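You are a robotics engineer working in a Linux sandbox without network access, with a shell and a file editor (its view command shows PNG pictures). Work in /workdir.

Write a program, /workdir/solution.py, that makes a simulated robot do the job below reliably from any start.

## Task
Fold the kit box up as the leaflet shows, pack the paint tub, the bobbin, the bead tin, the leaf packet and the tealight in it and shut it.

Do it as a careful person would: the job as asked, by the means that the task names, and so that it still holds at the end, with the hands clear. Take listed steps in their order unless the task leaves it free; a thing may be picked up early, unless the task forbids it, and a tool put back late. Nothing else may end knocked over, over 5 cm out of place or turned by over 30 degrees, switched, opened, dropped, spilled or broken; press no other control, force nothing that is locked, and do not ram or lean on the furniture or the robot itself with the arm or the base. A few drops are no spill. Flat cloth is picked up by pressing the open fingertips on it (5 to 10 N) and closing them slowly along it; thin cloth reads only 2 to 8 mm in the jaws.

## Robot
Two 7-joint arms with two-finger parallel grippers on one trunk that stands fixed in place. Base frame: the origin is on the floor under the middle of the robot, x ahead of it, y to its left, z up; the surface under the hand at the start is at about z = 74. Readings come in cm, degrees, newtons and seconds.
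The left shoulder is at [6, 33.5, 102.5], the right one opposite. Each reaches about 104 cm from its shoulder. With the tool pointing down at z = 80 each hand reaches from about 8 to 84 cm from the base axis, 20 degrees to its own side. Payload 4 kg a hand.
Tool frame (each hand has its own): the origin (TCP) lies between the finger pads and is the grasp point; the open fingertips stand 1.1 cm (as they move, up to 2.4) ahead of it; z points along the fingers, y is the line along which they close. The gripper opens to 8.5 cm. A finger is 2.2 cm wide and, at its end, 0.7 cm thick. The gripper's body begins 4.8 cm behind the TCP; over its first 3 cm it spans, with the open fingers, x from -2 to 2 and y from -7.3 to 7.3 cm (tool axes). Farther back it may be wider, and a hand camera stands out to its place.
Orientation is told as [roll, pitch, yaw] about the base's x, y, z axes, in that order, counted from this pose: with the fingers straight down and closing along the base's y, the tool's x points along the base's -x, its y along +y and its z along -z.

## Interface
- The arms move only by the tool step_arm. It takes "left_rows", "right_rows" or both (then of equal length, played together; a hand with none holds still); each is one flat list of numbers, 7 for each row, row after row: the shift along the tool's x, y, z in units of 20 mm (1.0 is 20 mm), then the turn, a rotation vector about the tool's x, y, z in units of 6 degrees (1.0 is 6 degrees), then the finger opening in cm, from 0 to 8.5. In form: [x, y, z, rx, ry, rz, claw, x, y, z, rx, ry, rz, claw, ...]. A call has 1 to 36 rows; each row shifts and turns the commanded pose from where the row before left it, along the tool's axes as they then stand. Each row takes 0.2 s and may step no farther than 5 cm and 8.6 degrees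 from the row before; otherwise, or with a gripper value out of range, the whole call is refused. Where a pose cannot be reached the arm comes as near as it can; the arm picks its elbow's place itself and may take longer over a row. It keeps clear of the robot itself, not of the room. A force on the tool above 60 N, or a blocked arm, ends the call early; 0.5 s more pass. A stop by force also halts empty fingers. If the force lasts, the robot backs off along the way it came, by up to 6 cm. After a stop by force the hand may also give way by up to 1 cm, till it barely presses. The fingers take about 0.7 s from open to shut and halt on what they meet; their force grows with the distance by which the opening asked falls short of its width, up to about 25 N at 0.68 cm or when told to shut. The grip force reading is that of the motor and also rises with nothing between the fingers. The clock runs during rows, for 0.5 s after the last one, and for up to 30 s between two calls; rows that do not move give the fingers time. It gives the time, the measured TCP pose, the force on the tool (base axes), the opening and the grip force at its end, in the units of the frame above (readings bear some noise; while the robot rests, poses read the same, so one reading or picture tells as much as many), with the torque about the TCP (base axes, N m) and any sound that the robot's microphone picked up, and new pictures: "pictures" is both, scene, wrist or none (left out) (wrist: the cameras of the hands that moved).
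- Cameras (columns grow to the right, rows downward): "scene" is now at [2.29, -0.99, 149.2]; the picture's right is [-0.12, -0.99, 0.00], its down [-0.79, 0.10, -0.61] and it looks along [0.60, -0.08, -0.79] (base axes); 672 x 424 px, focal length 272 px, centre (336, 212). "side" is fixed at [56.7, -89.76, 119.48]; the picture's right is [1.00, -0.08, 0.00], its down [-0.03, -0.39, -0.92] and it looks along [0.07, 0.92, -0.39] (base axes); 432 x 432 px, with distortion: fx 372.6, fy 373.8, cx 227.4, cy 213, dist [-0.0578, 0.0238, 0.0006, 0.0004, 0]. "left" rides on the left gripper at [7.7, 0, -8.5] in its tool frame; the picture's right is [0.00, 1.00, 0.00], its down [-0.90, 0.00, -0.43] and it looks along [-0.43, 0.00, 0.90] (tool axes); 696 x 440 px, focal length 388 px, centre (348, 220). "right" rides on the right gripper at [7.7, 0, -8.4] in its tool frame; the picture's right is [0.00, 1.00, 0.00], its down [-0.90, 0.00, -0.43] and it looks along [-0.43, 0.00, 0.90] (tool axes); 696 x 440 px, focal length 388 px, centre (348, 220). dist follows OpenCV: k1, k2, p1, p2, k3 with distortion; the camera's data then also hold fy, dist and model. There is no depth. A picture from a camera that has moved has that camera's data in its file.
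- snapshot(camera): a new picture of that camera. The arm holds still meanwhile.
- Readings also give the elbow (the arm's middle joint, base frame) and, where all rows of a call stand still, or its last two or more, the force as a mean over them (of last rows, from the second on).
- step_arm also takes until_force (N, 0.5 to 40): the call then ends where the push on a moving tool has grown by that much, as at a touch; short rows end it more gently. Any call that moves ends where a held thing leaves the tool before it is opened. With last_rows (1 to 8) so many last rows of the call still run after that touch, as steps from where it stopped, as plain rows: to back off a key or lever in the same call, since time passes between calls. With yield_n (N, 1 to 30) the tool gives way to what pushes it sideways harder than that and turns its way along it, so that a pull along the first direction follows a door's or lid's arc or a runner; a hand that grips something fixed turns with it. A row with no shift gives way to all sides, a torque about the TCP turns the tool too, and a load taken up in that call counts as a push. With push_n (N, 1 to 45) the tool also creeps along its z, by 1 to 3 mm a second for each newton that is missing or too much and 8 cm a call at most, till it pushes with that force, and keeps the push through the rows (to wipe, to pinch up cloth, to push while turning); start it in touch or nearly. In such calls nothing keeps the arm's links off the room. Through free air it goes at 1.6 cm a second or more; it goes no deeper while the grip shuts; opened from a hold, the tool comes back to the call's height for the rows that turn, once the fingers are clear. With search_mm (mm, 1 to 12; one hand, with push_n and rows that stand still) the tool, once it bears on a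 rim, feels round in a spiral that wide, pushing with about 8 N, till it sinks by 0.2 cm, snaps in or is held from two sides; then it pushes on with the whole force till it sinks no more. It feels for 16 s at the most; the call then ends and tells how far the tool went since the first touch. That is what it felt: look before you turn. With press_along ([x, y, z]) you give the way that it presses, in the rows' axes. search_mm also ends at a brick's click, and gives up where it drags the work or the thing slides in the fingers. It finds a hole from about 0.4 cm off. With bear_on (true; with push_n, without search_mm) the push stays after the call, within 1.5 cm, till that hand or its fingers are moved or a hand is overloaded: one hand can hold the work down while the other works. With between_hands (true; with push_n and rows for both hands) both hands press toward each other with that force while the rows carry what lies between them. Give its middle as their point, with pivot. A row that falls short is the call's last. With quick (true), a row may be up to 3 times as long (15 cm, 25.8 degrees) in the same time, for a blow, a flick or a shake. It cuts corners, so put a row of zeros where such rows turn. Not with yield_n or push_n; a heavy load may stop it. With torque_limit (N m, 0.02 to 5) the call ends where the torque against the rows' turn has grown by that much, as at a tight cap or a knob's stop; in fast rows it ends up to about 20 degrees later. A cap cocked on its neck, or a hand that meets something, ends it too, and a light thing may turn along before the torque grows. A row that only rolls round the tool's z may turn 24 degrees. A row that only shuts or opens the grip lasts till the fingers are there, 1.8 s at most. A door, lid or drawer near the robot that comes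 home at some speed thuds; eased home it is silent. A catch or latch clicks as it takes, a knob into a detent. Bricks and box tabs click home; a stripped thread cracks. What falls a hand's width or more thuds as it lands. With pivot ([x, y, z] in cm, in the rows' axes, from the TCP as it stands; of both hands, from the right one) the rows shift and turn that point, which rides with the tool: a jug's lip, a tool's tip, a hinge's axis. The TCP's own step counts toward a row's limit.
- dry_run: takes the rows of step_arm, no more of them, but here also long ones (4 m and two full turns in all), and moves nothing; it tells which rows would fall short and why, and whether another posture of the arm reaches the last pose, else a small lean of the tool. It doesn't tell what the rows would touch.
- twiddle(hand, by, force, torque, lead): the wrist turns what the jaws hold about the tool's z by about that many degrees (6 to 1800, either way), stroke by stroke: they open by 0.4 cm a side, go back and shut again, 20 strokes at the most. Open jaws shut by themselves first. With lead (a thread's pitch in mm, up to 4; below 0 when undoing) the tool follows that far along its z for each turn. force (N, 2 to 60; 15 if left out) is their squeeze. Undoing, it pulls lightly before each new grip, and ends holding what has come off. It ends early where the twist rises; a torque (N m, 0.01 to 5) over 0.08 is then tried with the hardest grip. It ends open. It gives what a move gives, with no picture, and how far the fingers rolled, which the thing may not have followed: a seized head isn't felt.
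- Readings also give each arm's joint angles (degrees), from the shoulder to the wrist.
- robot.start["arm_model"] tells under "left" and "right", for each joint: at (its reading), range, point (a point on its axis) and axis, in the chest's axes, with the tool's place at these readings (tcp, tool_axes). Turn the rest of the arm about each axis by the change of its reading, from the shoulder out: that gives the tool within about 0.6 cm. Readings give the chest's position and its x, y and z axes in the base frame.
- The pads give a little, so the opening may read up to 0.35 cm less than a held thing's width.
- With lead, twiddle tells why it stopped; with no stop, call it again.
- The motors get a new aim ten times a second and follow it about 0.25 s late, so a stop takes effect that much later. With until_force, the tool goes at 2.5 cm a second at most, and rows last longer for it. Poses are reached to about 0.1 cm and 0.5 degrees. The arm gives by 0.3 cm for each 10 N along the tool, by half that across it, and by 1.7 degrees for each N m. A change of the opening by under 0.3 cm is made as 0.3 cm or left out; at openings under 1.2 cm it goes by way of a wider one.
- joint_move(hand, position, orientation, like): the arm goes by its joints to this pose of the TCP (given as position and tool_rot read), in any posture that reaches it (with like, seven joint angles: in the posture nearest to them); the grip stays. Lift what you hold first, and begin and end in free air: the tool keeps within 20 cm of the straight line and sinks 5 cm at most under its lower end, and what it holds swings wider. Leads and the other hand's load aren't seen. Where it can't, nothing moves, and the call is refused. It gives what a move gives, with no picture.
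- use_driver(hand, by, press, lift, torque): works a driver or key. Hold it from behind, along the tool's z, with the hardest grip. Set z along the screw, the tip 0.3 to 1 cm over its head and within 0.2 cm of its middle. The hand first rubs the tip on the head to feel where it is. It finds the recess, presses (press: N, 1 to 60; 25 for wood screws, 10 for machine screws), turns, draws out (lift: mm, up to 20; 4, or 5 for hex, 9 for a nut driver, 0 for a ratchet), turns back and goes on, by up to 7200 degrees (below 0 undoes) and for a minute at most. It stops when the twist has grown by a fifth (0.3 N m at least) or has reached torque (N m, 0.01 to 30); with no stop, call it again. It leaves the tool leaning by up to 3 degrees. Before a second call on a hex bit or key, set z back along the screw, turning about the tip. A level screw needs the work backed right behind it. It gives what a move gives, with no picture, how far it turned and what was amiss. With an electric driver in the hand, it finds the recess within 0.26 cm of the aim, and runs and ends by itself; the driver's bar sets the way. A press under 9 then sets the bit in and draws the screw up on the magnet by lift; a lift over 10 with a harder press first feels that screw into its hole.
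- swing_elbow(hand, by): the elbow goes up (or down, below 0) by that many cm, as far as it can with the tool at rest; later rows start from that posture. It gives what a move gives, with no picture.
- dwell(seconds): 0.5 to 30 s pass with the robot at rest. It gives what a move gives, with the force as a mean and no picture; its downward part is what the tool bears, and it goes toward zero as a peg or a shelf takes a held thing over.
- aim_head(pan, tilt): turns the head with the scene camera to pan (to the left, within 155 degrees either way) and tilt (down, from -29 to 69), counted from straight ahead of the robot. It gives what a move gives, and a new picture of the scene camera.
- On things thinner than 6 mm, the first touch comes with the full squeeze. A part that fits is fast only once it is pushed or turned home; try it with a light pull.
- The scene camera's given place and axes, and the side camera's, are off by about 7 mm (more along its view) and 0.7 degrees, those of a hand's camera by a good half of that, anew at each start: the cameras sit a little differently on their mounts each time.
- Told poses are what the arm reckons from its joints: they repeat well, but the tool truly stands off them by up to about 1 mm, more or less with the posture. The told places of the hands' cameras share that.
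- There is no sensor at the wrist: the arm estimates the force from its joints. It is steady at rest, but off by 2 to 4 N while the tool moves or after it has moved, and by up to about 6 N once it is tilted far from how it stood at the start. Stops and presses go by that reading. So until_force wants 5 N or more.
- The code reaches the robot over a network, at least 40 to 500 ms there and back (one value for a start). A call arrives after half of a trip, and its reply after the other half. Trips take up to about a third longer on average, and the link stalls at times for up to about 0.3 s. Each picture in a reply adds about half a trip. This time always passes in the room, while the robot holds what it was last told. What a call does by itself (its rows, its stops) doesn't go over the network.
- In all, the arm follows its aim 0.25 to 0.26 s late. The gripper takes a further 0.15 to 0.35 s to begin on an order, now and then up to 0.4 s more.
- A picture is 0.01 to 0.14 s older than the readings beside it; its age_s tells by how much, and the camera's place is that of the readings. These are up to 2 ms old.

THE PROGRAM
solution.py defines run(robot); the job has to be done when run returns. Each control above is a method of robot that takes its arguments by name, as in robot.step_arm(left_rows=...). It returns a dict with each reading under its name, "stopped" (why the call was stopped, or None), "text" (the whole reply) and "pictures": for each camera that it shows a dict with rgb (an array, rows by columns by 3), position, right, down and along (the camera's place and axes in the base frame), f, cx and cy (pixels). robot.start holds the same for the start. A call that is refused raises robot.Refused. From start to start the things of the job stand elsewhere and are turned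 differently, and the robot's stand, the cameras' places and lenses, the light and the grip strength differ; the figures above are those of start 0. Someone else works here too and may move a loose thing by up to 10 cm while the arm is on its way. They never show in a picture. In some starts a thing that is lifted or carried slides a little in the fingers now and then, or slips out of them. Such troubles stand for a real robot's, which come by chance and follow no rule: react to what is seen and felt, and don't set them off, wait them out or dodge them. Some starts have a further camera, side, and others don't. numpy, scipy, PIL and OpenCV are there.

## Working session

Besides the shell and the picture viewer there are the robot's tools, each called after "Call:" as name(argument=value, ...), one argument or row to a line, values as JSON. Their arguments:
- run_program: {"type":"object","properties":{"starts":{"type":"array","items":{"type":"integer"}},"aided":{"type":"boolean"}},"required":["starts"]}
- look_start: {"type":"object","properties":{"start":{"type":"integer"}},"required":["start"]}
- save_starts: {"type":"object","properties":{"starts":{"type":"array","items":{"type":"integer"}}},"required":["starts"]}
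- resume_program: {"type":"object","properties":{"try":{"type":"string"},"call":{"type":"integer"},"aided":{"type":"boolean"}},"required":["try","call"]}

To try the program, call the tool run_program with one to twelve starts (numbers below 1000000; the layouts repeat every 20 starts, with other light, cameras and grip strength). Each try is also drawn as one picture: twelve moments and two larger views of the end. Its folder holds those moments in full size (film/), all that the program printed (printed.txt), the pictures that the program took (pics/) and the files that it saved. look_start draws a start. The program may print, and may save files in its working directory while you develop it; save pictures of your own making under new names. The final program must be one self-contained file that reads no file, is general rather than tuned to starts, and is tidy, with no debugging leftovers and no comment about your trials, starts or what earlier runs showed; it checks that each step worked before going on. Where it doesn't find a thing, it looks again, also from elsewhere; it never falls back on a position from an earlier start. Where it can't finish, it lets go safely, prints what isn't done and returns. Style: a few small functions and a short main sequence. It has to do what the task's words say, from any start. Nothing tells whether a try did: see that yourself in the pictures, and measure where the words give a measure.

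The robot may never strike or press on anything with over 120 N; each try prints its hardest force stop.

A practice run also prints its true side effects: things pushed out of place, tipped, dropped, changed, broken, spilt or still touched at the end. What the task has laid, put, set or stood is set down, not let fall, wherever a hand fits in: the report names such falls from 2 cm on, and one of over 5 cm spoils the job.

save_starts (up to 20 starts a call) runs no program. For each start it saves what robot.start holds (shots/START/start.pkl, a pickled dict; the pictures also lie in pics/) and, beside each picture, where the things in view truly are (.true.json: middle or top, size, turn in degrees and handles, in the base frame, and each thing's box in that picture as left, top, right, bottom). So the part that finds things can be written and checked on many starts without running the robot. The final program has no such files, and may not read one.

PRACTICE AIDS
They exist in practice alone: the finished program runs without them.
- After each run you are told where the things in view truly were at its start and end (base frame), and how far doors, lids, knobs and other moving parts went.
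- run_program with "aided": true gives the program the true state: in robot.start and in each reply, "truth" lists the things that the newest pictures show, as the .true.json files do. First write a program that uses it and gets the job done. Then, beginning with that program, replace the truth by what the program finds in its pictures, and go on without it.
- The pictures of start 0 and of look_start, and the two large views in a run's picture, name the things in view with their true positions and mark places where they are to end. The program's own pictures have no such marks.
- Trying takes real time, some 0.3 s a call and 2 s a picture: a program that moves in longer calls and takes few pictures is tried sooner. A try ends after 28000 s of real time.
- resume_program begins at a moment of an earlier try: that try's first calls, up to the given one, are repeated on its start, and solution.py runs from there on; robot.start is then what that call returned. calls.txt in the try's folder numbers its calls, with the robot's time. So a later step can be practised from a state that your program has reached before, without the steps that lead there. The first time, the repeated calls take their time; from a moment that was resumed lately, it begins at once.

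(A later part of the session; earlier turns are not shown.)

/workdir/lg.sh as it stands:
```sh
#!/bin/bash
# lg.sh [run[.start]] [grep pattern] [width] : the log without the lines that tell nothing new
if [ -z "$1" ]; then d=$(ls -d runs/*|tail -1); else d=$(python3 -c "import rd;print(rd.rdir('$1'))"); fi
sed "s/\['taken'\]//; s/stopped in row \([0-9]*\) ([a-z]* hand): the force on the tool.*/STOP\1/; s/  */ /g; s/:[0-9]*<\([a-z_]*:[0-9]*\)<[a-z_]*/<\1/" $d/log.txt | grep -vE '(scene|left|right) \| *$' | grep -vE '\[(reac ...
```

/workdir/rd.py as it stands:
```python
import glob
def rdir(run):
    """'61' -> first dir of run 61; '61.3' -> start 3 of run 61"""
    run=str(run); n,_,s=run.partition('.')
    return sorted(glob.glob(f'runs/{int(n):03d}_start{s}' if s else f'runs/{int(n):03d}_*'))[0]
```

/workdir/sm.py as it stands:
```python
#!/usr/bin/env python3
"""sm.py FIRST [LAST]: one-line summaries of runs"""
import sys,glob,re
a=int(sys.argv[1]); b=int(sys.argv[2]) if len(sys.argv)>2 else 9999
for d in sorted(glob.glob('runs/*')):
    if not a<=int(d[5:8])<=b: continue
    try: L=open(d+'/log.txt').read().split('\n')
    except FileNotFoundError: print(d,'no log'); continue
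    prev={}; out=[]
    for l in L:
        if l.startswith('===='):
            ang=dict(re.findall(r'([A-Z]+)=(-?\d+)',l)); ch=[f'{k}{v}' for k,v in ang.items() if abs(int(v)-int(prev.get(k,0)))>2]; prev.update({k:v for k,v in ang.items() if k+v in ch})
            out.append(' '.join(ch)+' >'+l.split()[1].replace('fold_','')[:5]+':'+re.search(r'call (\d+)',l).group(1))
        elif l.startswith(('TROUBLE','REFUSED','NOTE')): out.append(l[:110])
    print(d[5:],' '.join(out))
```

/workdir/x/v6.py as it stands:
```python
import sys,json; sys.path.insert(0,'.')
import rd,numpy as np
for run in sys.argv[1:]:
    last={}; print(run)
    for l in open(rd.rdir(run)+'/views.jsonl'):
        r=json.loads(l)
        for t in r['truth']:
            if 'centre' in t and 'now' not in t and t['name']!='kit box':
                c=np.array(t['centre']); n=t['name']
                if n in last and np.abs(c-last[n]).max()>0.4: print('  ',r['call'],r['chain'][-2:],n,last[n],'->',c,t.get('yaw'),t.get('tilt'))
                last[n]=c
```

Call:
run_program(
  starts=[20,22,23,26,35,36,37,38],
  aided=true,
)

```text
start 20: the program ran to its end; ended at 380 s after 161 calls; force stops 0; side effects: none; picture: runs/076_start20/film.png
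truly, at the start (base frame, cm): kit box middle [57.5, -23.0, 74.1], turned -90.0 degrees; paint tub middle [66.0, 11.0, 76.4], turned -90.0 degrees; kit box inside top [57.7, -23.0, 74.3], turned -90.0 degrees; bobbin middle [66.0, 1.0, 76.1], turned -90.0 degrees; bead tin middle [58.5, 6.0, 76.0], turned -90.0 degrees; leaf packet middle [51.0, 11.0, 75.9], turned -90.0 degrees; tealight middle [51.0, 0.5, 76.4], turned -90.0 degrees; kit box wall top middle [45.1, -23.0, 74.1], turned to -0.0 degrees (shut 90.0, open 0.0); kit box front wall middle [47.9, -23.0, 74.1], turned to -0.0 degrees (shut 90.0, open 0.0); kit box right front ear middle [47.8, -35.1, 74.1], turned to -0.0 degrees (shut 90.0, open 0.0); kit box inner wall middle [42.4, -23.0, 74.1], turned to -0.0 degrees (shut 90.0, open 0.0); kit box right side middle [57.5, -35.1, 74.1], turned to 0.0 degrees (shut 90.0, open 0.0); kit box left front ear middle [47.8, -10.9, 74.1], turned to -0.0 degrees (shut 90.0, open 0.0); kit box left side middle [57.5, -10.9, 74.1], turned to 0.0 degrees (shut 90.0, open 0.0); kit box back wall middle [67.2, -23.0, 74.1], turned to -0.0 degrees (shut 90.0, open 0.0); kit box right back ear middle [67.1, -35.1, 74.1], turned to 0.0 degrees (shut 90.0, open 0.0)
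truly, at the end (base frame, cm): kit box middle [58.0, -23.2, 74.2], turned -91.0 degrees; paint tub middle [66.0, 11.0, 76.4], turned -90.0 degrees; kit box inside top [58.1, -23.2, 74.3], turned -91.0 degrees; bobbin middle [66.0, 1.0, 76.1], turned -90.0 degrees; bead tin middle [58.5, 6.0, 76.0], turned -90.0 degrees; leaf packet middle [51.0, 11.0, 75.9], turned -90.0 degrees; tealight middle [51.0, 0.5, 76.4], turned -90.0 degrees; kit box left side middle [58.1, -13.4, 76.6], turned to 85.0 degrees (shut 90.0, open 0.0); kit box left back ear middle [64.9, -16.2, 76.8], turned to 90.1 degrees (shut 90.0, open 0.0); kit box left front ear middle [51.2, -16.2, 76.8], turned to 89.1 degrees (shut 90.0, open 0.0); kit box right side middle [57.8, -33.1, 76.6], turned to 86.2 degrees (shut 90.0, open 0.0); kit box right front ear middle [51.3, -30.0, 76.8], turned to 95.7 degrees (shut 90.0, open 0.0); kit box right back ear middle [64.6, -30.4, 76.8], turned to 89.9 degrees (shut 90.0, open 0.0); kit box back wall middle [67.6, -23.4, 74.2], turned to 0.0 degrees (shut 90.0, open 0.0); kit box front wall middle [48.3, -23.1, 74.2], turned to 0.0 degrees (shut 90.0, open 0.0); kit box wall top middle [45.5, -23.0, 74.2], turned to -0.0 degrees (shut 90.0, open 0.0)
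truly, parts that move: kit box wall top turns from 90 (shut) to 0 (open) degrees: -0 at the start, -0 to -0 on the way, -0 at the end; kit box front wall turns from 90 (shut) to 0 (open) degrees: -0 at the start, -0 to -0 on the way, 0 at the end; kit box right front ear turns from 90 (shut) to 0 (open) degrees: -0 at the start, -41.6 to 163.5 on the way, 95.7 at the end; kit box inner wall turns from 90 (shut) to 0 (open) degrees: -0 at the start, -0 to -0 on the way, -0 at the end; kit box right side turns from 90 (shut) to 0 (open) degrees: 0 at the start, 0 to 150.2 on the way, 86.2 at the end; kit box left front ear turns from 90 (shut) to 0 (open) degrees: -0 at the start, -29.6 to 162.3 on the way, 89.1 at the end; kit box left side turns from 90 (shut) to 0 (open) degrees: 0 at the start, 0 to 147.3 on the way, 85 at the end; kit box back wall turns from 90 (shut) to 0 (open) degrees: -0 at the start, -0 to -0 on the way, 0 at the end
TROUBLE fold_ears the right ears would not stay in

start 22: the program ran to its end; ended at 826 s after 401 calls; force stops 0; side effects: none; picture: runs/076_start22/film.png
truly, at the start (base frame, cm): kit box middle [47.5, -18.0, 74.1], turned -90.0 degrees; paint tub middle [56.0, 16.0, 76.4], turned -90.0 degrees; kit box inside top [47.7, -18.0, 74.3], turned -90.0 degrees; bobbin middle [56.0, 6.0, 76.1], turned -90.0 degrees; bead tin middle [48.5, 11.0, 76.0], turned -90.0 degrees; leaf packet middle [41.0, 16.0, 75.9], turned -90.0 degrees; tealight middle [41.0, 5.5, 76.4], turned -90.0 degrees; kit box back wall middle [57.2, -18.0, 74.1], turned to -0.0 degrees (shut 90.0, open 0.0); kit box left side middle [47.5, -5.9, 74.1], turned to 0.0 degrees (shut 90.0, open 0.0); kit box left back ear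 middle [57.1, -5.9, 74.1], turned to 0.0 degrees (shut 90.0, open 0.0); kit box right side middle [47.5, -30.1, 74.1], turned to 0.0 degrees (shut 90.0, open 0.0); kit box front wall middle [37.9, -18.0, 74.1], turned to -0.0 degrees (shut 90.0, open 0.0); kit box right back ear middle [57.1, -30.1, 74.1], turned to 0.0 degrees (shut 90.0, open 0.0); kit box lid middle [66.3, -18.0, 74.1], turned to 0.0 degrees (shut 90.0, open 0.0); kit box wall top middle [35.1, -18.0, 74.1], turned to -0.0 degrees (shut 90.0, open 0.0); goods work board middle [48.5, 11.0, 74.4], turned -90.0 degrees
truly, at the end (base frame, cm): kit box middle [45.6, -18.8, 74.1], turned -90.0 degrees; paint tub middle [44.3, -12.5, 75.8], turned -90.0 degrees; kit box inside top [45.7, -18.8, 74.3], turned -90.0 degrees; bobbin middle [48.9, -21.4, 75.5], turned -90.0 degrees; bead tin middle [48.5, -15.1, 75.4], turned -90.0 degrees; leaf packet middle [43.8, -18.7, 75.3], turned -180.0 degrees; tealight middle [45.0, -24.9, 75.8], turned -90.0 degrees; kit box right lid wing middle [54.7, -28.0, 84.8], turned to 89.1 degrees (shut 90.0, open 0.0); kit box left lid wing middle [54.5, -9.5, 84.8], turned to 87.9 degrees (shut 90.0, open 0.0); kit box left side middle [45.5, -9.1, 76.6], turned to 89.0 degrees (shut 90.0, open 0.0); kit box left front ear middle [38.7, -12.1, 76.7], turned to 89.6 degrees (shut 90.0, open 0.0); kit box wall top middle [38.7, -18.8, 79.1], turned to 84.4 degrees (shut 90.0, open 0.0); kit box lid flap middle [55.0, -18.7, 92.0], turned to 63.0 degrees (shut 90.0, open 0.0); kit box left back ear middle [52.4, -11.8, 76.6], turned to 88.7 degrees (shut 90.0, open 0.0); kit box inner wall middle [39.1, -18.8, 76.7], turned to 94.7 degrees (shut 90.0, open 0.0); kit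 box front wall middle [38.4, -18.8, 76.6], turned to 89.4 degrees (shut 90.0, open 0.0)
truly, parts that move: kit box back wall turns from 90 (shut) to 0 (open) degrees: -0 at the start, -0 to 90.6 on the way, 35.7 at the end; kit box left side turns from 90 (shut) to 0 (open) degrees: 0 at the start, 0 to 146.8 on the way, 89 at the end; kit box left back ear turns from 90 (shut) to 0 (open) degrees: 0 at the start, -28.1 to 162.7 on the way, 88.7 at the end; kit box right side turns from 90 (shut) to 0 (open) degrees: 0 at the start, 0 to 149.8 on the way, 89 at the end; kit box front wall turns from 90 (shut) to 0 (open) degrees: -0 at the start, -0 to 91.1 on the way, 89.4 at the end; kit box right back ear turns from 90 (shut) to 0 (open) degrees: 0 at the start, -39.9 to 162.1 on the way, 88.7 at the end; kit box lid turns from 90 (shut) to 0 (open) degrees: 0 at the start, -0.7 to 76.3 on the way, 40.5 at the end; kit box wall top turns from 90 (shut) to 0 (open) degrees: -0 at the start, -0 to 98.1 on the way, 84.4 at the end

start 23: the program ran to its end; ended at 831 s after 421 calls; force stops 0; side effects: none; picture: runs/076_start23/film.png
truly, at the start (base frame, cm): kit box middle [52.5, -8.0, 74.1], turned -90.0 degrees; paint tub middle [62.2, 27.1, 76.4], turned -88.0 degrees; kit box inside top [52.7, -8.0, 74.3], turned -90.0 degrees; bobbin middle [62.6, 17.1, 76.1], turned -88.0 degrees; bead tin middle [54.9, 21.9, 76.0], turned -88.0 degrees; leaf packet middle [47.2, 26.6, 75.9], turned -88.0 degrees; tealight middle [47.6, 16.1, 76.4], turned -88.0 degrees; goods work board middle [54.9, 21.9, 74.4], turned -88.0 degrees; kit box front wall middle [42.9, -8.0, 74.1], turned to -0.0 degrees (shut 90.0, open 0.0); kit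 box wall top middle [40.1, -8.0, 74.1], turned to -0.0 degrees (shut 90.0, open 0.0); kit box right front ear middle [42.8, -20.1, 74.1], turned to -0.0 degrees (shut 90.0, open 0.0); kit box inner wall middle [37.4, -8.0, 74.1], turned to -0.0 degrees (shut 90.0, open 0.0); kit box right side middle [52.5, -20.1, 74.1], turned to 0.0 degrees (shut 90.0, open 0.0); kit box left front ear middle [42.8, 4.1, 74.1], turned to -0.0 degrees (shut 90.0, open 0.0); kit box back wall middle [62.2, -8.0, 74.1], turned to -0.0 degrees (shut 90.0, open 0.0); kit box left side middle [52.5, 4.1, 74.1], turned to 0.0 degrees (shut 90.0, open 0.0)
truly, at the end (base frame, cm): kit box middle [45.7, -8.4, 74.1], turned -90.0 degrees; paint tub middle [44.4, -2.1, 75.8], turned -88.0 degrees; kit box inside top [45.9, -8.4, 74.3], turned -90.0 degrees; bobbin middle [48.8, -11.0, 75.5], turned -79.0 degrees; bead tin middle [48.8, -4.6, 75.4], turned -88.0 degrees; leaf packet middle [43.8, -8.2, 75.3], turned -1.0 degrees; tealight middle [44.7, -14.5, 75.8], turned -88.0 degrees; kit box left lid wing middle [46.1, 0.9, 77.2], turned to 88.6 degrees (shut 90.0, open 0.0); kit box left side middle [45.7, 1.3, 76.6], turned to 89.3 degrees (shut 90.0, open 0.0); kit box left front ear middle [38.8, -1.6, 76.6], turned to 89.6 degrees (shut 90.0, open 0.0); kit box wall top middle [38.8, -8.4, 79.1], turned to 82.7 degrees (shut 90.0, open 0.0); kit box lid middle [46.4, -8.4, 79.0], turned to 92.9 degrees (shut 90.0, open 0.0); kit box right lid wing middle [46.1, -17.6, 77.2], turned to 88.6 degrees (shut 90.0, open 0.0); kit box left back ear middle [52.5, -1.4, 76.6], turned to 89.6 degrees (shut 90.0, open 0.0); kit box lid flap middle [39.7, -8.4, 77.0], turned to 86.8 degrees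 (shut 90.0, open 0.0); kit box right side middle [45.7, -18.1, 76.6], turned to 89.3 degrees (shut 90.0, open 0.0)
truly, parts that move: kit box front wall turns from 90 (shut) to 0 (open) degrees: -0 at the start, -0 to 91.6 on the way, 89.5 at the end; kit box wall top turns from 90 (shut) to 0 (open) degrees: -0 at the start, -0 to 97.5 on the way, 82.7 at the end; kit box right front ear turns from 90 (shut) to 0 (open) degrees: -0 at the start, -37.8 to 162.9 on the way, 89.6 at the end; kit box inner wall turns from 90 (shut) to 0 (open) degrees: -0 at the start, -0.4 to 109.1 on the way, 96.4 at the end; kit box right side turns from 90 (shut) to 0 (open) degrees: 0 at the start, 0 to 149.3 on the way, 89.3 at the end; kit box left front ear turns from 90 (shut) to 0 (open) degrees: -0 at the start, -30.2 to 161.2 on the way, 89.6 at the end; kit box back wall turns from 90 (shut) to 0 (open) degrees: -0 at the start, -0.2 to 90.7 on the way, 36.6 at the end; kit box left side turns from 90 (shut) to 0 (open) degrees: 0 at the start, 0 to 147.5 on the way, 89.3 at the end

start 26: the program ran to its end; ended at 778 s after 335 calls; force stops 0; side effects: none; picture: runs/076_start26/film.png
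truly, at the start (base frame, cm): kit box middle [47.5, -28.0, 74.1], turned -90.0 degrees; paint tub middle [56.4, 6.3, 76.4], turned -94.0 degrees; kit box inside top [47.7, -28.0, 74.3], turned -90.0 degrees; bobbin middle [55.8, -3.7, 76.1], turned -94.0 degrees; bead tin middle [48.6, 1.7, 76.0], turned -94.0 degrees; leaf packet middle [41.4, 7.2, 75.9], turned -94.0 degrees; tealight middle [40.8, -3.3, 76.4], turned -94.0 degrees; kit box right side middle [47.5, -40.1, 74.1], turned to 0.0 degrees (shut 90.0, open 0.0); kit box right back ear middle [57.1, -40.1, 74.1], turned to 0.0 degrees (shut 90.0, open 0.0); goods work board middle [48.6, 1.7, 74.4], turned -94.0 degrees; kit box back wall middle [57.2, -28.0, 74.1], turned to -0.0 degrees (shut 90.0, open 0.0); kit box right lid wing middle [66.6, -39.0, 74.1], turned to 0.0 degrees (shut 90.0, open 0.0); kit box right front ear middle [37.8, -40.1, 74.1], turned to -0.0 degrees (shut 90.0, open 0.0); kit box front wall middle [37.9, -28.0, 74.1], turned to -0.0 degrees (shut 90.0, open 0.0); kit box lid middle [66.3, -28.0, 74.1], turned to 0.0 degrees (shut 90.0, open 0.0); kit box wall top middle [35.1, -28.0, 74.1], turned to -0.0 degrees (shut 90.0, open 0.0)
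truly, at the end (base frame, cm): kit box middle [45.5, -29.1, 74.1], turned -90.0 degrees; paint tub middle [44.1, -22.9, 75.8], turned -94.0 degrees; kit box inside top [45.7, -29.1, 74.3], turned -90.0 degrees; bobbin middle [50.2, -17.1, 76.0], turned -90.0 degrees; bead tin middle [48.6, 1.7, 76.0], turned -94.0 degrees; leaf packet middle [41.4, 7.2, 75.9], turned -94.0 degrees; tealight middle [40.8, -3.3, 76.4], turned -94.0 degrees; kit box right lid wing middle [61.4, -38.3, 82.4], turned to 89.5 degrees (shut 90.0, open 0.0); kit box right back ear middle [52.4, -36.0, 76.7], turned to 88.2 degrees (shut 90.0, open 0.0); kit box right side middle [45.5, -38.8, 76.6], turned to 88.8 degrees (shut 90.0, open 0.0); kit box lid middle [62.2, -29.1, 80.7], turned to -1.0 degrees (shut 90.0, open 0.0); kit box left front ear middle [38.7, -22.3, 76.7], turned to 89.6 degrees (shut 90.0, open 0.0); kit box lid flap middle [67.6, -29.1, 86.5], turned to 57.3 degrees (shut 90.0, open 0.0); kit box right front ear middle [38.6, -35.8, 76.7], turned to 89.6 degrees (shut 90.0, open 0.0); kit box left side middle [45.5, -19.4, 76.6], turned to 88.8 degrees (shut 90.0, open 0.0); kit box back wall middle [54.7, -29.1, 75.6], turned to 35.2 degrees (shut 90.0, open 0.0)
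truly, parts that move: kit box right side turns from 90 (shut) to 0 (open) degrees: 0 at the start, 0 to 148.5 on the way, 88.8 at the end; kit box right back ear turns from 90 (shut) to 0 (open) degrees: 0 at the start, -34.8 to 164.3 on the way, 88.2 at the end; kit box back wall turns from 90 (shut) to 0 (open) degrees: -0 at the start, -0.1 to 90.5 on the way, 35.2 at the end; kit box right lid wing turns from 90 (shut) to 0 (open) degrees: 0 at the start, 0 to 155.6 on the way, 89.5 at the end; kit box right front ear turns from 90 (shut) to 0 (open) degrees: -0 at the start, -34.9 to 162.6 on the way, 89.6 at the end; kit box front wall turns from 90 (shut) to 0 (open) degrees: -0 at the start, -0 to 90.8 on the way, 89.5 at the end; kit box lid turns from 90 (shut) to 0 (open) degrees: 0 at the start, -1 to 4.7 on the way, -1 at the end; kit box wall top turns from 90 (shut) to 0 (open) degrees: -0 at the start, -0 to 98.2 on the way, 81.4 at the end
TROUBLE pack_goods the bobbin is not to be seen

start 35: the program ran to its end; ended at 757 s after 408 calls; force stops 0; side effects: none; picture: runs/076_start35/film.png
truly, at the start (base frame, cm): kit box middle [52.5, -23.0, 74.1], turned -90.0 degrees; paint tub middle [61.0, 11.0, 76.4], turned -90.0 degrees; kit box inside top [52.7, -23.0, 74.3], turned -90.0 degrees; bobbin middle [61.0, 1.0, 76.1], turned -90.0 degrees; bead tin middle [53.5, 6.0, 76.0], turned -90.0 degrees; leaf packet middle [46.0, 11.0, 75.9], turned -90.0 degrees; tealight middle [46.0, 0.5, 76.4], turned -90.0 degrees; goods work board middle [53.5, 6.0, 74.4], turned -90.0 degrees; kit box front wall middle [42.9, -23.0, 74.1], turned to -0.0 degrees (shut 90.0, open 0.0); kit box wall top middle [40.1, -23.0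, 74.1], turned to -0.0 degrees (shut 90.0, open 0.0); kit box right side middle [52.5, -35.1, 74.1], turned to 0.0 degrees (shut 90.0, open 0.0); kit box inner wall middle [37.4, -23.0, 74.1], turned to -0.0 degrees (shut 90.0, open 0.0); kit box right front ear middle [42.8, -35.1, 74.1], turned to -0.0 degrees (shut 90.0, open 0.0); kit box back wall middle [62.2, -23.0, 74.1], turned to -0.0 degrees (shut 90.0, open 0.0); kit box left side middle [52.5, -10.9, 74.1], turned to 0.0 degrees (shut 90.0, open 0.0); kit box left front ear middle [42.8, -10.9, 74.1], turned to -0.0 degrees (shut 90.0, open 0.0)
truly, at the end (base frame, cm): kit box middle [45.5, -24.0, 74.1], turned -91.0 degrees; paint tub middle [44.3, -17.8, 75.8], turned -90.0 degrees; kit box inside top [45.6, -24.0, 74.3], turned -91.0 degrees; bobbin middle [48.8, -26.8, 75.5], turned -90.0 degrees; bead tin middle [48.7, -20.5, 75.4], turned -86.0 degrees; leaf packet middle [43.7, -24.0, 75.3], turned -1.0 degrees; tealight middle [44.7, -30.1, 75.8], turned -90.0 degrees; kit box left lid wing middle [46.0, -14.8, 77.2], turned to 88.4 degrees (shut 90.0, open 0.0); kit box left side middle [45.6, -14.3, 76.6], turned to 89.2 degrees (shut 90.0, open 0.0); kit box left front ear middle [38.7, -17.2, 76.6], turned to 89.6 degrees (shut 90.0, open 0.0); kit box wall top middle [38.6, -23.9, 79.1], turned to 85.4 degrees (shut 90.0, open 0.0); kit box lid middle [46.2, -24.0, 79.1], turned to 92.2 degrees (shut 90.0, open 0.0); kit box left back ear middle [52.4, -17.2, 76.6], turned to 89.4 degrees (shut 90.0, open 0.0); kit box lid flap middle [39.5, -23.9, 77.1], turned to 87.4 degrees (shut 90.0, open 0.0); kit box right lid wing middle [45.8, -33.3, 77.2], turned to 87.7 degrees (shut 90.0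, open 0.0); kit box inner wall middle [39.0, -23.9, 76.7], turned to 93.7 degrees (shut 90.0, open 0.0)
truly, parts that move: kit box front wall turns from 90 (shut) to 0 (open) degrees: -0 at the start, -0 to 91.3 on the way, 89.4 at the end; kit box wall top turns from 90 (shut) to 0 (open) degrees: -0 at the start, -0 to 97.5 on the way, 85.4 at the end; kit box right side turns from 90 (shut) to 0 (open) degrees: 0 at the start, 0 to 147.8 on the way, 89.2 at the end; kit box inner wall turns from 90 (shut) to 0 (open) degrees: -0 at the start, -0 to 107.9 on the way, 93.7 at the end; kit box right front ear turns from 90 (shut) to 0 (open) degrees: -0 at the start, -31.8 to 162.9 on the way, 89.6 at the end; kit box back wall turns from 90 (shut) to 0 (open) degrees: -0 at the start, -0.3 to 90.7 on the way, 36 at the end; kit box left side turns from 90 (shut) to 0 (open) degrees: 0 at the start, 0 to 147.4 on the way, 89.2 at the end; kit box left front ear turns from 90 (shut) to 0 (open) degrees: -0 at the start, -30.2 to 160.1 on the way, 89.6 at the end

start 36: the program ran to its end; ended at 773 s after 410 calls; force stops 0; side effects: none; picture: runs/076_start36/film.png
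truly, at the start (base frame, cm): kit box middle [47.5, -18.0, 74.1], turned -90.0 degrees; paint tub middle [56.0, 16.0, 76.4], turned -90.0 degrees; kit box inside top [47.7, -18.0, 74.3], turned -90.0 degrees; bobbin middle [56.0, 6.0, 76.1], turned -90.0 degrees; bead tin middle [48.5, 11.0, 76.0], turned -90.0 degrees; leaf packet middle [41.0, 16.0, 75.9], turned -90.0 degrees; tealight middle [41.0, 5.5, 76.4], turned -90.0 degrees; goods work board middle [48.5, 11.0, 74.4], turned -90.0 degrees; kit box back wall middle [57.2, -18.0, 74.1], turned to -0.0 degrees (shut 90.0, open 0.0); kit box right side middle [47.5, -30.1, 74.1], turned to 0.0 degrees (shut 90.0, open 0.0); kit box right back ear middle [57.1, -30.1, 74.1], turned to 0.0 degrees (shut 90.0, open 0.0); kit box front wall middle [37.9, -18.0, 74.1], turned to -0.0 degrees (shut 90.0, open 0.0); kit box right front ear middle [37.8, -30.1, 74.1], turned to -0.0 degrees (shut 90.0, open 0.0); kit box wall top middle [35.1, -18.0, 74.1], turned to -0.0 degrees (shut 90.0, open 0.0); kit box left side middle [47.5, -5.9, 74.1], turned to 0.0 degrees (shut 90.0, open 0.0); kit box lid middle [66.3, -18.0, 74.1], turned to 0.0 degrees (shut 90.0, open 0.0)
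truly, at the end (base frame, cm): kit box middle [45.5, -18.4, 74.1], turned -89.0 degrees; paint tub middle [44.1, -12.2, 75.8], turned -90.0 degrees; kit box inside top [45.7, -18.4, 74.3], turned -89.0 degrees; bobbin middle [48.9, -20.9, 75.5], turned -97.0 degrees; bead tin middle [48.6, -14.6, 75.4], turned -95.0 degrees; leaf packet middle [43.8, -18.3, 75.3], turned -179.0 degrees; tealight middle [44.9, -24.5, 75.8], turned -90.0 degrees; kit box left lid wing middle [45.8, -9.1, 77.2], turned to 87.9 degrees (shut 90.0, open 0.0); kit box left side middle [45.4, -8.7, 76.6], turned to 89.2 degrees (shut 90.0, open 0.0); kit box left front ear middle [38.6, -11.7, 76.6], turned to 89.6 degrees (shut 90.0, open 0.0); kit box wall top middle [38.7, -18.5, 79.1], turned to 85.7 degrees (shut 90.0, open 0.0); kit box lid middle [46.2, -18.4, 79.1], turned to 92.4 degrees (shut 90.0, open 0.0); kit box left back ear middle [52.3, -11.4, 76.6], turned to 89.5 degrees (shut 90.0, open 0.0); kit box lid flap middle [39.5, -18.5, 77.1], turned to 87.2 degrees (shut 90.0, open 0.0); kit box right lid wing middle [46.0, -27.6, 77.2], turned to 88.4 degrees (shut 90.0, open 0.0); kit box inner wall middle [39.0, -18.5, 76.7], turned to 93.4 degrees (shut 90.0, open 0.0)
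truly, parts that move: kit box back wall turns from 90 (shut) to 0 (open) degrees: -0 at the start, -0.1 to 90.8 on the way, 36.9 at the end; kit box right side turns from 90 (shut) to 0 (open) degrees: 0 at the start, 0 to 150.8 on the way, 89.2 at the end; kit box right back ear turns from 90 (shut) to 0 (open) degrees: 0 at the start, -43.9 to 160.1 on the way, 89.5 at the end; kit box front wall turns from 90 (shut) to 0 (open) degrees: -0 at the start, -0 to 91.1 on the way, 89.4 at the end; kit box right front ear turns from 90 (shut) to 0 (open) degrees: -0 at the start, -44 to 164.5 on the way, 89.6 at the end; kit box wall top turns from 90 (shut) to 0 (open) degrees: -0 at the start, -0 to 98.1 on the way, 85.7 at the end; kit box left side turns from 90 (shut) to 0 (open) degrees: 0 at the start, 0 to 147.1 on the way, 89.2 at the end; kit box lid turns from 90 (shut) to 0 (open) degrees: 0 at the start, -0.3 to 92.4 on the way, 92.4 at the end

start 37: the program ran to its end; ended at 781 s after 396 calls; force stops 0; side effects: none; picture: runs/076_start37/film.png
truly, at the start (base frame, cm): kit box middle [42.5, -13.0, 74.1], turned -90.0 degrees; paint tub middle [51.1, 21.5, 76.4], turned -93.0 degrees; kit box inside top [42.7, -13.0, 74.3], turned -90.0 degrees; bobbin middle [50.6, 11.5, 76.1], turned -93.0 degrees; bead tin middle [43.4, 16.9, 76.0], turned -93.0 degrees; leaf packet middle [36.1, 22.2, 75.9], turned -93.0 degrees; tealight middle [35.6, 11.8, 76.4], turned -93.0 degrees; kit box back wall middle [52.2, -13.0, 74.1], turned to -0.0 degrees (shut 90.0, open 0.0); kit box lid middle [61.3, -13.0, 74.1], turned to 0.0 degrees (shut 90.0, open 0.0); kit box left back ear middle [52.1, -0.9, 74.1], turned to 0.0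 degrees (shut 90.0, open 0.0); kit box left lid wing middle [61.6, -1.9, 74.1], turned to 0.0 degrees (shut 90.0, open 0.0); kit box right back ear middle [52.1, -25.1, 74.1], turned to 0.0 degrees (shut 90.0, open 0.0); kit box left side middle [42.5, -0.9, 74.1], turned to 0.0 degrees (shut 90.0, open 0.0); kit box right lid wing middle [61.6, -24.0, 74.1], turned to 0.0 degrees (shut 90.0, open 0.0); goods work board middle [43.4, 16.9, 74.4], turned -93.0 degrees; kit box lid flap middle [69.9, -13.0, 74.1], turned to 0.0 degrees (shut 90.0, open 0.0)
truly, at the end (base frame, cm): kit box middle [45.6, -13.2, 74.1], turned -90.0 degrees; paint tub middle [44.4, -7.0, 75.8], turned -93.0 degrees; kit box inside top [45.8, -13.2, 74.3], turned -90.0 degrees; bobbin middle [49.0, -16.1, 75.5], turned -93.0 degrees; bead tin middle [48.6, -9.6, 75.4], turned -93.0 degrees; leaf packet middle [44.0, -13.2, 75.3], turned -180.0 degrees; tealight middle [45.0, -19.4, 75.8], turned -93.0 degrees; kit box left lid wing middle [46.0, -3.9, 77.2], turned to 88.1 degrees (shut 90.0, open 0.0); kit box left side middle [45.6, -3.5, 76.6], turned to 89.2 degrees (shut 90.0, open 0.0); kit box left front ear middle [38.8, -6.4, 76.6], turned to 89.6 degrees (shut 90.0, open 0.0); kit box wall top middle [38.8, -13.2, 79.1], turned to 84.9 degrees (shut 90.0, open 0.0); kit box lid middle [46.3, -13.2, 79.0], turned to 92.6 degrees (shut 90.0, open 0.0); kit box right lid wing middle [46.0, -22.4, 77.2], turned to 88.6 degrees (shut 90.0, open 0.0); kit box lid flap middle [39.6, -13.2, 77.0], turned to 87.0 degrees (shut 90.0, open 0.0); kit box left back ear middle [52.5, -6.3, 76.6], turned to 89.5 degrees (shut 90.0, open 0.0); kit box inner wall middle [39.1, -13.2, 76.7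], turned to 94.3 degrees (shut 90.0, open 0.0)
truly, parts that move: kit box back wall turns from 90 (shut) to 0 (open) degrees: -0 at the start, -0 to 90.7 on the way, 36.1 at the end; kit box lid turns from 90 (shut) to 0 (open) degrees: 0 at the start, -0.3 to 92.6 on the way, 92.6 at the end; kit box left back ear turns from 90 (shut) to 0 (open) degrees: 0 at the start, -27.9 to 162.7 on the way, 89.5 at the end; kit box left lid wing turns from 90 (shut) to 0 (open) degrees: 0 at the start, 0 to 155.3 on the way, 88.1 at the end; kit box right back ear turns from 90 (shut) to 0 (open) degrees: 0 at the start, -34.4 to 162.5 on the way, 89.5 at the end; kit box left side turns from 90 (shut) to 0 (open) degrees: 0 at the start, 0 to 146.4 on the way, 89.2 at the end; kit box right lid wing turns from 90 (shut) to 0 (open) degrees: 0 at the start, 0 to 156.1 on the way, 88.6 at the end; kit box lid flap turns from 90 (shut) to 0 (open) degrees: 0 at the start, 0 to 108.1 on the way, 87 at the end

start 38: the program ran to its end; ended at 943 s after 402 calls; force stops 0; side effects: none; picture: runs/076_start38/film.png
truly, at the start (base frame, cm): kit box middle [52.5, -23.0, 74.1], turned -90.0 degrees; paint tub middle [61.0, 11.0, 76.4], turned -90.0 degrees; kit box inside top [52.7, -23.0, 74.3], turned -90.0 degrees; bobbin middle [61.0, 1.0, 76.1], turned -90.0 degrees; bead tin middle [53.5, 6.0, 76.0], turned -90.0 degrees; leaf packet middle [46.0, 11.0, 75.9], turned -90.0 degrees; tealight middle [46.0, 0.5, 76.4], turned -90.0 degrees; goods work board middle [53.5, 6.0, 74.4], turned -90.0 degrees; kit box front wall middle [42.9, -23.0, 74.1], turned to -0.0 degrees (shut 90.0, open 0.0); kit box wall top middle [40.1, -23.0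, 74.1], turned to -0.0 degrees (shut 90.0, open 0.0); kit box left side middle [52.5, -10.9, 74.1], turned to 0.0 degrees (shut 90.0, open 0.0); kit box back wall middle [62.2, -23.0, 74.1], turned to -0.0 degrees (shut 90.0, open 0.0); kit box inner wall middle [37.4, -23.0, 74.1], turned to -0.0 degrees (shut 90.0, open 0.0); kit box left front ear middle [42.8, -10.9, 74.1], turned to -0.0 degrees (shut 90.0, open 0.0); kit box right side middle [52.5, -35.1, 74.1], turned to 0.0 degrees (shut 90.0, open 0.0); kit box right front ear middle [42.8, -35.1, 74.1], turned to -0.0 degrees (shut 90.0, open 0.0)
truly, at the end (base frame, cm): kit box middle [45.5, -23.7, 74.1], turned -90.0 degrees; paint tub middle [44.1, -17.6, 75.8], turned -90.0 degrees; kit box inside top [45.7, -23.7, 74.3], turned -90.0 degrees; bobbin middle [48.7, -26.4, 75.5], turned -90.0 degrees; bead tin middle [48.3, -20.0, 75.4], turned -90.0 degrees; leaf packet middle [43.9, -23.7, 75.3], turned -179.0 degrees; tealight middle [44.8, -29.8, 75.8], turned -90.0 degrees; kit box left lid wing middle [45.9, -14.4, 77.2], turned to 88.6 degrees (shut 90.0, open 0.0); kit box left side middle [45.5, -14.0, 76.6], turned to 89.2 degrees (shut 90.0, open 0.0); kit box left front ear middle [38.7, -16.9, 76.6], turned to 89.6 degrees (shut 90.0, open 0.0); kit box wall top middle [38.7, -23.7, 79.1], turned to 85.5 degrees (shut 90.0, open 0.0); kit box lid middle [46.2, -23.7, 79.1], turned to 92.5 degrees (shut 90.0, open 0.0); kit box left back ear middle [52.4, -16.7, 76.6], turned to 89.5 degrees (shut 90.0, open 0.0); kit box lid flap middle [39.5, -23.7, 77.1], turned to 87.2 degrees (shut 90.0, open 0.0); kit box right lid wing middle [46.0, -32.9, 77.2], turned to 89.0 degrees (shut 90.0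, open 0.0); kit box inner wall middle [39.1, -23.7, 76.7], turned to 93.7 degrees (shut 90.0, open 0.0)
truly, parts that move: kit box front wall turns from 90 (shut) to 0 (open) degrees: -0 at the start, -0 to 90.6 on the way, 89.4 at the end; kit box wall top turns from 90 (shut) to 0 (open) degrees: -0 at the start, -0 to 97.8 on the way, 85.5 at the end; kit box left side turns from 90 (shut) to 0 (open) degrees: 0 at the start, 0 to 147.2 on the way, 89.2 at the end; kit box back wall turns from 90 (shut) to 0 (open) degrees: -0 at the start, -0 to 90.7 on the way, 36.2 at the end; kit box inner wall turns from 90 (shut) to 0 (open) degrees: -0 at the start, -0 to 108.3 on the way, 93.7 at the end; kit box left front ear turns from 90 (shut) to 0 (open) degrees: -0 at the start, -29.2 to 162.4 on the way, 89.6 at the end; kit box right side turns from 90 (shut) to 0 (open) degrees: 0 at the start, 0 to 149.9 on the way, 89.2 at the end; kit box right front ear turns from 90 (shut) to 0 (open) degrees: -0 at the start, -41.5 to 164.9 on the way, 89.6 at the end
```

```bash
cd /workdir
./sm.py 76 | cut -c1-300; ./lg.sh 76.22 '.' 190 | sed -n '/==== shut_box/,$p'
```

```text
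076_start20  >surve:0  >sides:28 RS86 RFE-18 RBE-18 LS84 LFE-12 LBE-12 >ears:76 TROUBLE the right ears would not stay in RFE96 RBE90 LFE89 LBE90 >troub:161
076_start22  >surve:0  >sides:28 RS84 RFE-17 RBE-17 LS83 LFE-11 LBE-11 >ears:76 RFE91 RBE89 LFE87 LBE89 >front:122 RS89 LS88 LFE90 FW89 WT83 IW96 >back:170 BW39 >lid_e:200 FL57 RW89 LW88 >set_t:266 BW36 >pack_:282  >shut_:374 LID40 FL63 >done:401
076_start23  >surve:0  >sides:28 RS84 RFE-16 RBE-16 LS83 LFE-12 LBE-12 >ears:76 RFE88 RBE89 LFE88 LBE91 >front:122 RS89 LS88 WT81 FW90 IW98 >back:179 BW39 >lid_e:209 FL56 RW89 LW89 >set_t:275  >pack_:291  >shut_:394 LID93 FL87 >done:421
076_start26  >surve:0  >sides:28 RS85 RFE-14 RBE-14 LS84 LFE-11 LBE-11 >ears:76 RFE91 RBE90 LFE90 LBE90 >front:122 RS89 LS88 FW90 WT81 IW98 >back:170 BW39 >lid_e:200 FL57 RW90 LW89 >set_t:266 BW36 >pack_:282 TROUBLE the bobbin is not to be seen  >troub:335
076_start35  >surve:0  >sides:28 RS83 RFE-13 RBE-13 LS83 LFE-12 LBE-12 >ears:76 RFE89 RBE91 LFE89 LBE87 >front:122 RS89 LS89 FW89 WT83 IW96 >back:170 BW39 >lid_e:200 FL56 RW88 LW89 >set_t:266 BW36 >pack_:282  >shut_:381 LBE90 LID92 FL87 >done:408
076_start36  >surve:0  >sides:28 RS84 RFE-19 RBE-19 LS83 LFE-11 LBE-11 >ears:76 RFE88 RBE87 LFE88 LBE89 >front:122 RS89 LS89 FW90 WT81 IW98 >back:170 BW39 >lid_e:200 FL54 RW89 LW88 >set_t:266  >pack_:282  >shut_:383 RBE90 WT85 IW94 LID92 FL87 >done:410
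076_start37  >surve:0  >sides:28 RS84 RFE-14 RBE-14 LS83 LFE-11 LBE-11 >ears:76 RFE88 RBE89 LFE88 LBE89 >front:122 RS89 LS88 WT84 IW96 FW90 >back:170 BW39 >lid_e:200 FL56 RW90 LW88 >set_t:266 BW36 >pack_:282  >shut_:369 LID93 FL87 >done:396
076_start38  >surve:0  >sides:28 RS86 RFE-19 RBE-19 LS85 LFE-12 LBE-12 >ears:76 RFE91 RBE90 LFE89 LBE91 >front:122 RS89 LS88 FW90 WT82 IW97 >back:171 BW40 >lid_e:201 FL58 RW91 LW90 >set_t:267 BW36 >pack_:283  >shut_:375 WT85 IW94 LID92 FL87 >done:402
==== shut_box (after call 374) RS=89 RFE=90 RBE=88 LS=88 LFE=90 LBE=88 FW=90 WT=84 IW=96 BW=36 FL=57 RW=89 LW=88
#379 772s [reach<held_down:417] L(-7.52,8.22,6.13) F(-1,-1,1) | box(-0.01,-0.01) y-0.2 
#380 774s [press<held_down:418] L(-7.30,8.27,5.31) e(0.3,-0.2,-0.6) F(-2,2,22) | LFE=91 RFE=91 FW=90 box(0.09,-0.11) y-0.2 
#384 778s [reach<tuck_flap:940] R(25.32,-14.01,4.79) F(2,-1,0) o(-2,1,22) | IW=95 box(0.09,-0.05) y-0.1 
#385 780s [tuck_flap:941<shut_box:969] R(25.35,-0.01,4.78) F(2,2,1) o(-2,1,22) | 
#386 788s [tuck_flap:942<shut_box:969] R(4.70,1.09,15.84) e(6.2,-3.4,4.8) F(4,-1,3) o(-2,1,22) | LID=18 
#387 792s [tuck_flap:942<shut_box:969] R(-1.49,4.53,11.09) F(2,0,3) o(-2,1,22) | LBE=90 LID=59 
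#388 795s [tuck_flap:944<shut_box:969] R(-7.92,4.52,10.07) F(2,1,2) o(-2,1,22) | LID=62 FL=58 
#389 798s [tuck_flap:945<shut_box:969] R(-5.89,4.57,7.83) F(-3,0,4) o(-2,1,22) | LID=72 FL=112 
#390 799s [tuck_flap:946<shut_box:969] R(-5.95,4.55,6.64) F(-1,2,4) o(-2,1,22) | 
#391 800s [tuck_flap:948<shut_box:969] R(-6.33,4.53,5.66) F(-0,2,3) o(-2,1,22) | LID=76 FL=108 
#392 802s [tuck_flap:950<shut_box:969] R(-7.62,4.56,5.69) F(1,3,1) o(-2,1,22) | FL=87 
#393 804s [reach<tuck_flap:951] R(-8.48,4.48,12.98) F(2,0,-0) o(-2,1,22) | LBE=89 FL=63 
#394 805s [release<held_down:426] L(-7.52,8.41,10.26) e(-0.2,0.1,-1.0) F(-1,-1,0) | LFE=90 RFE=90 FW=89 
#396 809s [reach:197<shut_box:971] R(-3.44,-0.00,7.98) F(-1,0,-0) o(-0,-1,-0) | LID=40 
#397 812s [touch:189<shut_box:972] R(-3.59,0.02,5.06) F(1,1,1) | RBE=89 
SEEN edge_angle lid_angle.<locals>.edge 90
==== done (after call 401) RS=89 RFE=90 RBE=89 LS=88 LFE=90 LBE=89 FW=89 WT=84 IW=95 BW=36 LID=40 FL=63 RW=89 LW=88
runs/076_start22 401 826.2 s snapshot 13:44:12
```

```bash
cd /workdir && ./lg.sh 76.20 'SEEN|====' 150 | tail -22; python3 x/v6.py 76.22 76.23 76.26 76.35 76.36 76.37 76.38 | grep -v -E "shut_box" | awk '/^7/ || !/75\.[0-9]\] -?[0-9.]+ 0$/' | cut -c1-170; ./lg.sh 76.26 '.' 170 | sed -n '/==== pack_goods/,$p' | sed -n '10,40p'
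```

```text
==== survey (after call 0) 
==== fold_sides (after call 28) 
SEEN edge_angle Panel.edge 86
SEEN edge_angle Panel.edge 87
==== fold_ears (after call 76) RS=86 RFE=-18 RBE=-18 LS=84 LFE=-12 LBE=-12
SEEN edge_angle Panel.edge 85
SEEN edge_angle ear_edge 92
SEEN edge_angle ear_edge 91
SEEN edge_angle Panel.edge 86
SEEN edge_angle ear_edge -40
SEEN edge_angle ear_edge 88
SEEN edge_angle Panel.edge 86
SEEN edge_angle ear_edge -40
SEEN edge_angle ear_edge 88
SEEN edge_angle Panel.edge 87
SEEN edge_angle ear_edge -40
SEEN edge_angle ear_edge 87
==== trouble (after call 161) RS=86 RFE=96 RBE=90 LS=85 LFE=89 LBE=90
runs/076_start20 161 379.9 s step_arm 13:44:12
76.22
76.23
   328 ['find_good:821', 'pack_goods:912'] bobbin [62.6 17.1 76.1] -> [55.3 13.4 76.1] -79.0 0
76.26
   319 ['find_good:821', 'pack_goods:912'] bobbin [55.8 -3.7 76.1] -> [ 50.2 -17.1  76. ] -90.0 90
76.35
   330 ['find_good:821', 'pack_goods:912'] bead tin [53.5  6.  76. ] -> [58.   0.2 76. ] -86.0 0
76.36
   311 ['carry:881', 'pack_goods:910'] bobbin [56.   6.  76.1] -> [55.5  7.1 76.1] -90.0 0
   315 ['find_good:821', 'pack_goods:912'] bobbin [55.5  7.1 76.1] -> [53.6 11.2 76.1] -90.0 0
76.37
76.38
#305 732s [touch<carry:896] L(-1.21,6.09,1.40) F(0,2,3) g3.59 f17.6 | 
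#306 733s [grip<carry:897] L(-1.22,6.18,1.30) F(0,2,1) g4.17 | 
#307 735s [pack_goods:911] L(-1.35,6.16,10.96) F(-0,1,2) g4.17 | 
#312 743s [carry:888<pack_goods:910] L(10.60,25.33,4.29) F(-1,3,2) g6.28 | 
#313 745s [touch<carry:889] L(10.58,25.31,1.84) F(-1,2,-0) g6.28 | 
#314 747s [grip<clasp:866] L(10.77,25.33,1.49) F(-1,2,1) g3.98 f18.4 | 
#315 749s [carry:893<pack_goods:910] L(10.47,25.34,6.92) F(1,2,0) g3.98 f17.5 | 
#316 750s [carry:893<pack_goods:910] L(5.83,19.96,6.91) e(2.5,3.0,-0.0) F(0,2,1) g3.71 | stopped in row 5 (left hand): the held thing left the tool; 
#317 752s [carry:893<pack_goods:910] L(3.30,16.98,6.97) F(-0,2,2) g3.71 | box(0.17,-0.04) y-0.0 
#318 753s [pack_goods:911] L(3.33,16.99,10.98) F(-0,1,1) g3.71 | 
TROUBLE the bobbin is not to be seen
#334 777s [let_go:990] L(-11.95,17.92,22.06) F(-0,1,0) | 
#335 778s [let_go:990] R(7.96,-18.95,17.94) F(0,2,-1) | 
==== trouble (after call 335) RS=89 RFE=90 RBE=88 LS=88 LFE=90 LBE=89 FW=90 WT=82 IW=98 BW=36 LID=-1 FL=57 RW=90 LW=89
runs/076_start26 335 778.2 s step_arm 13:44:13
```

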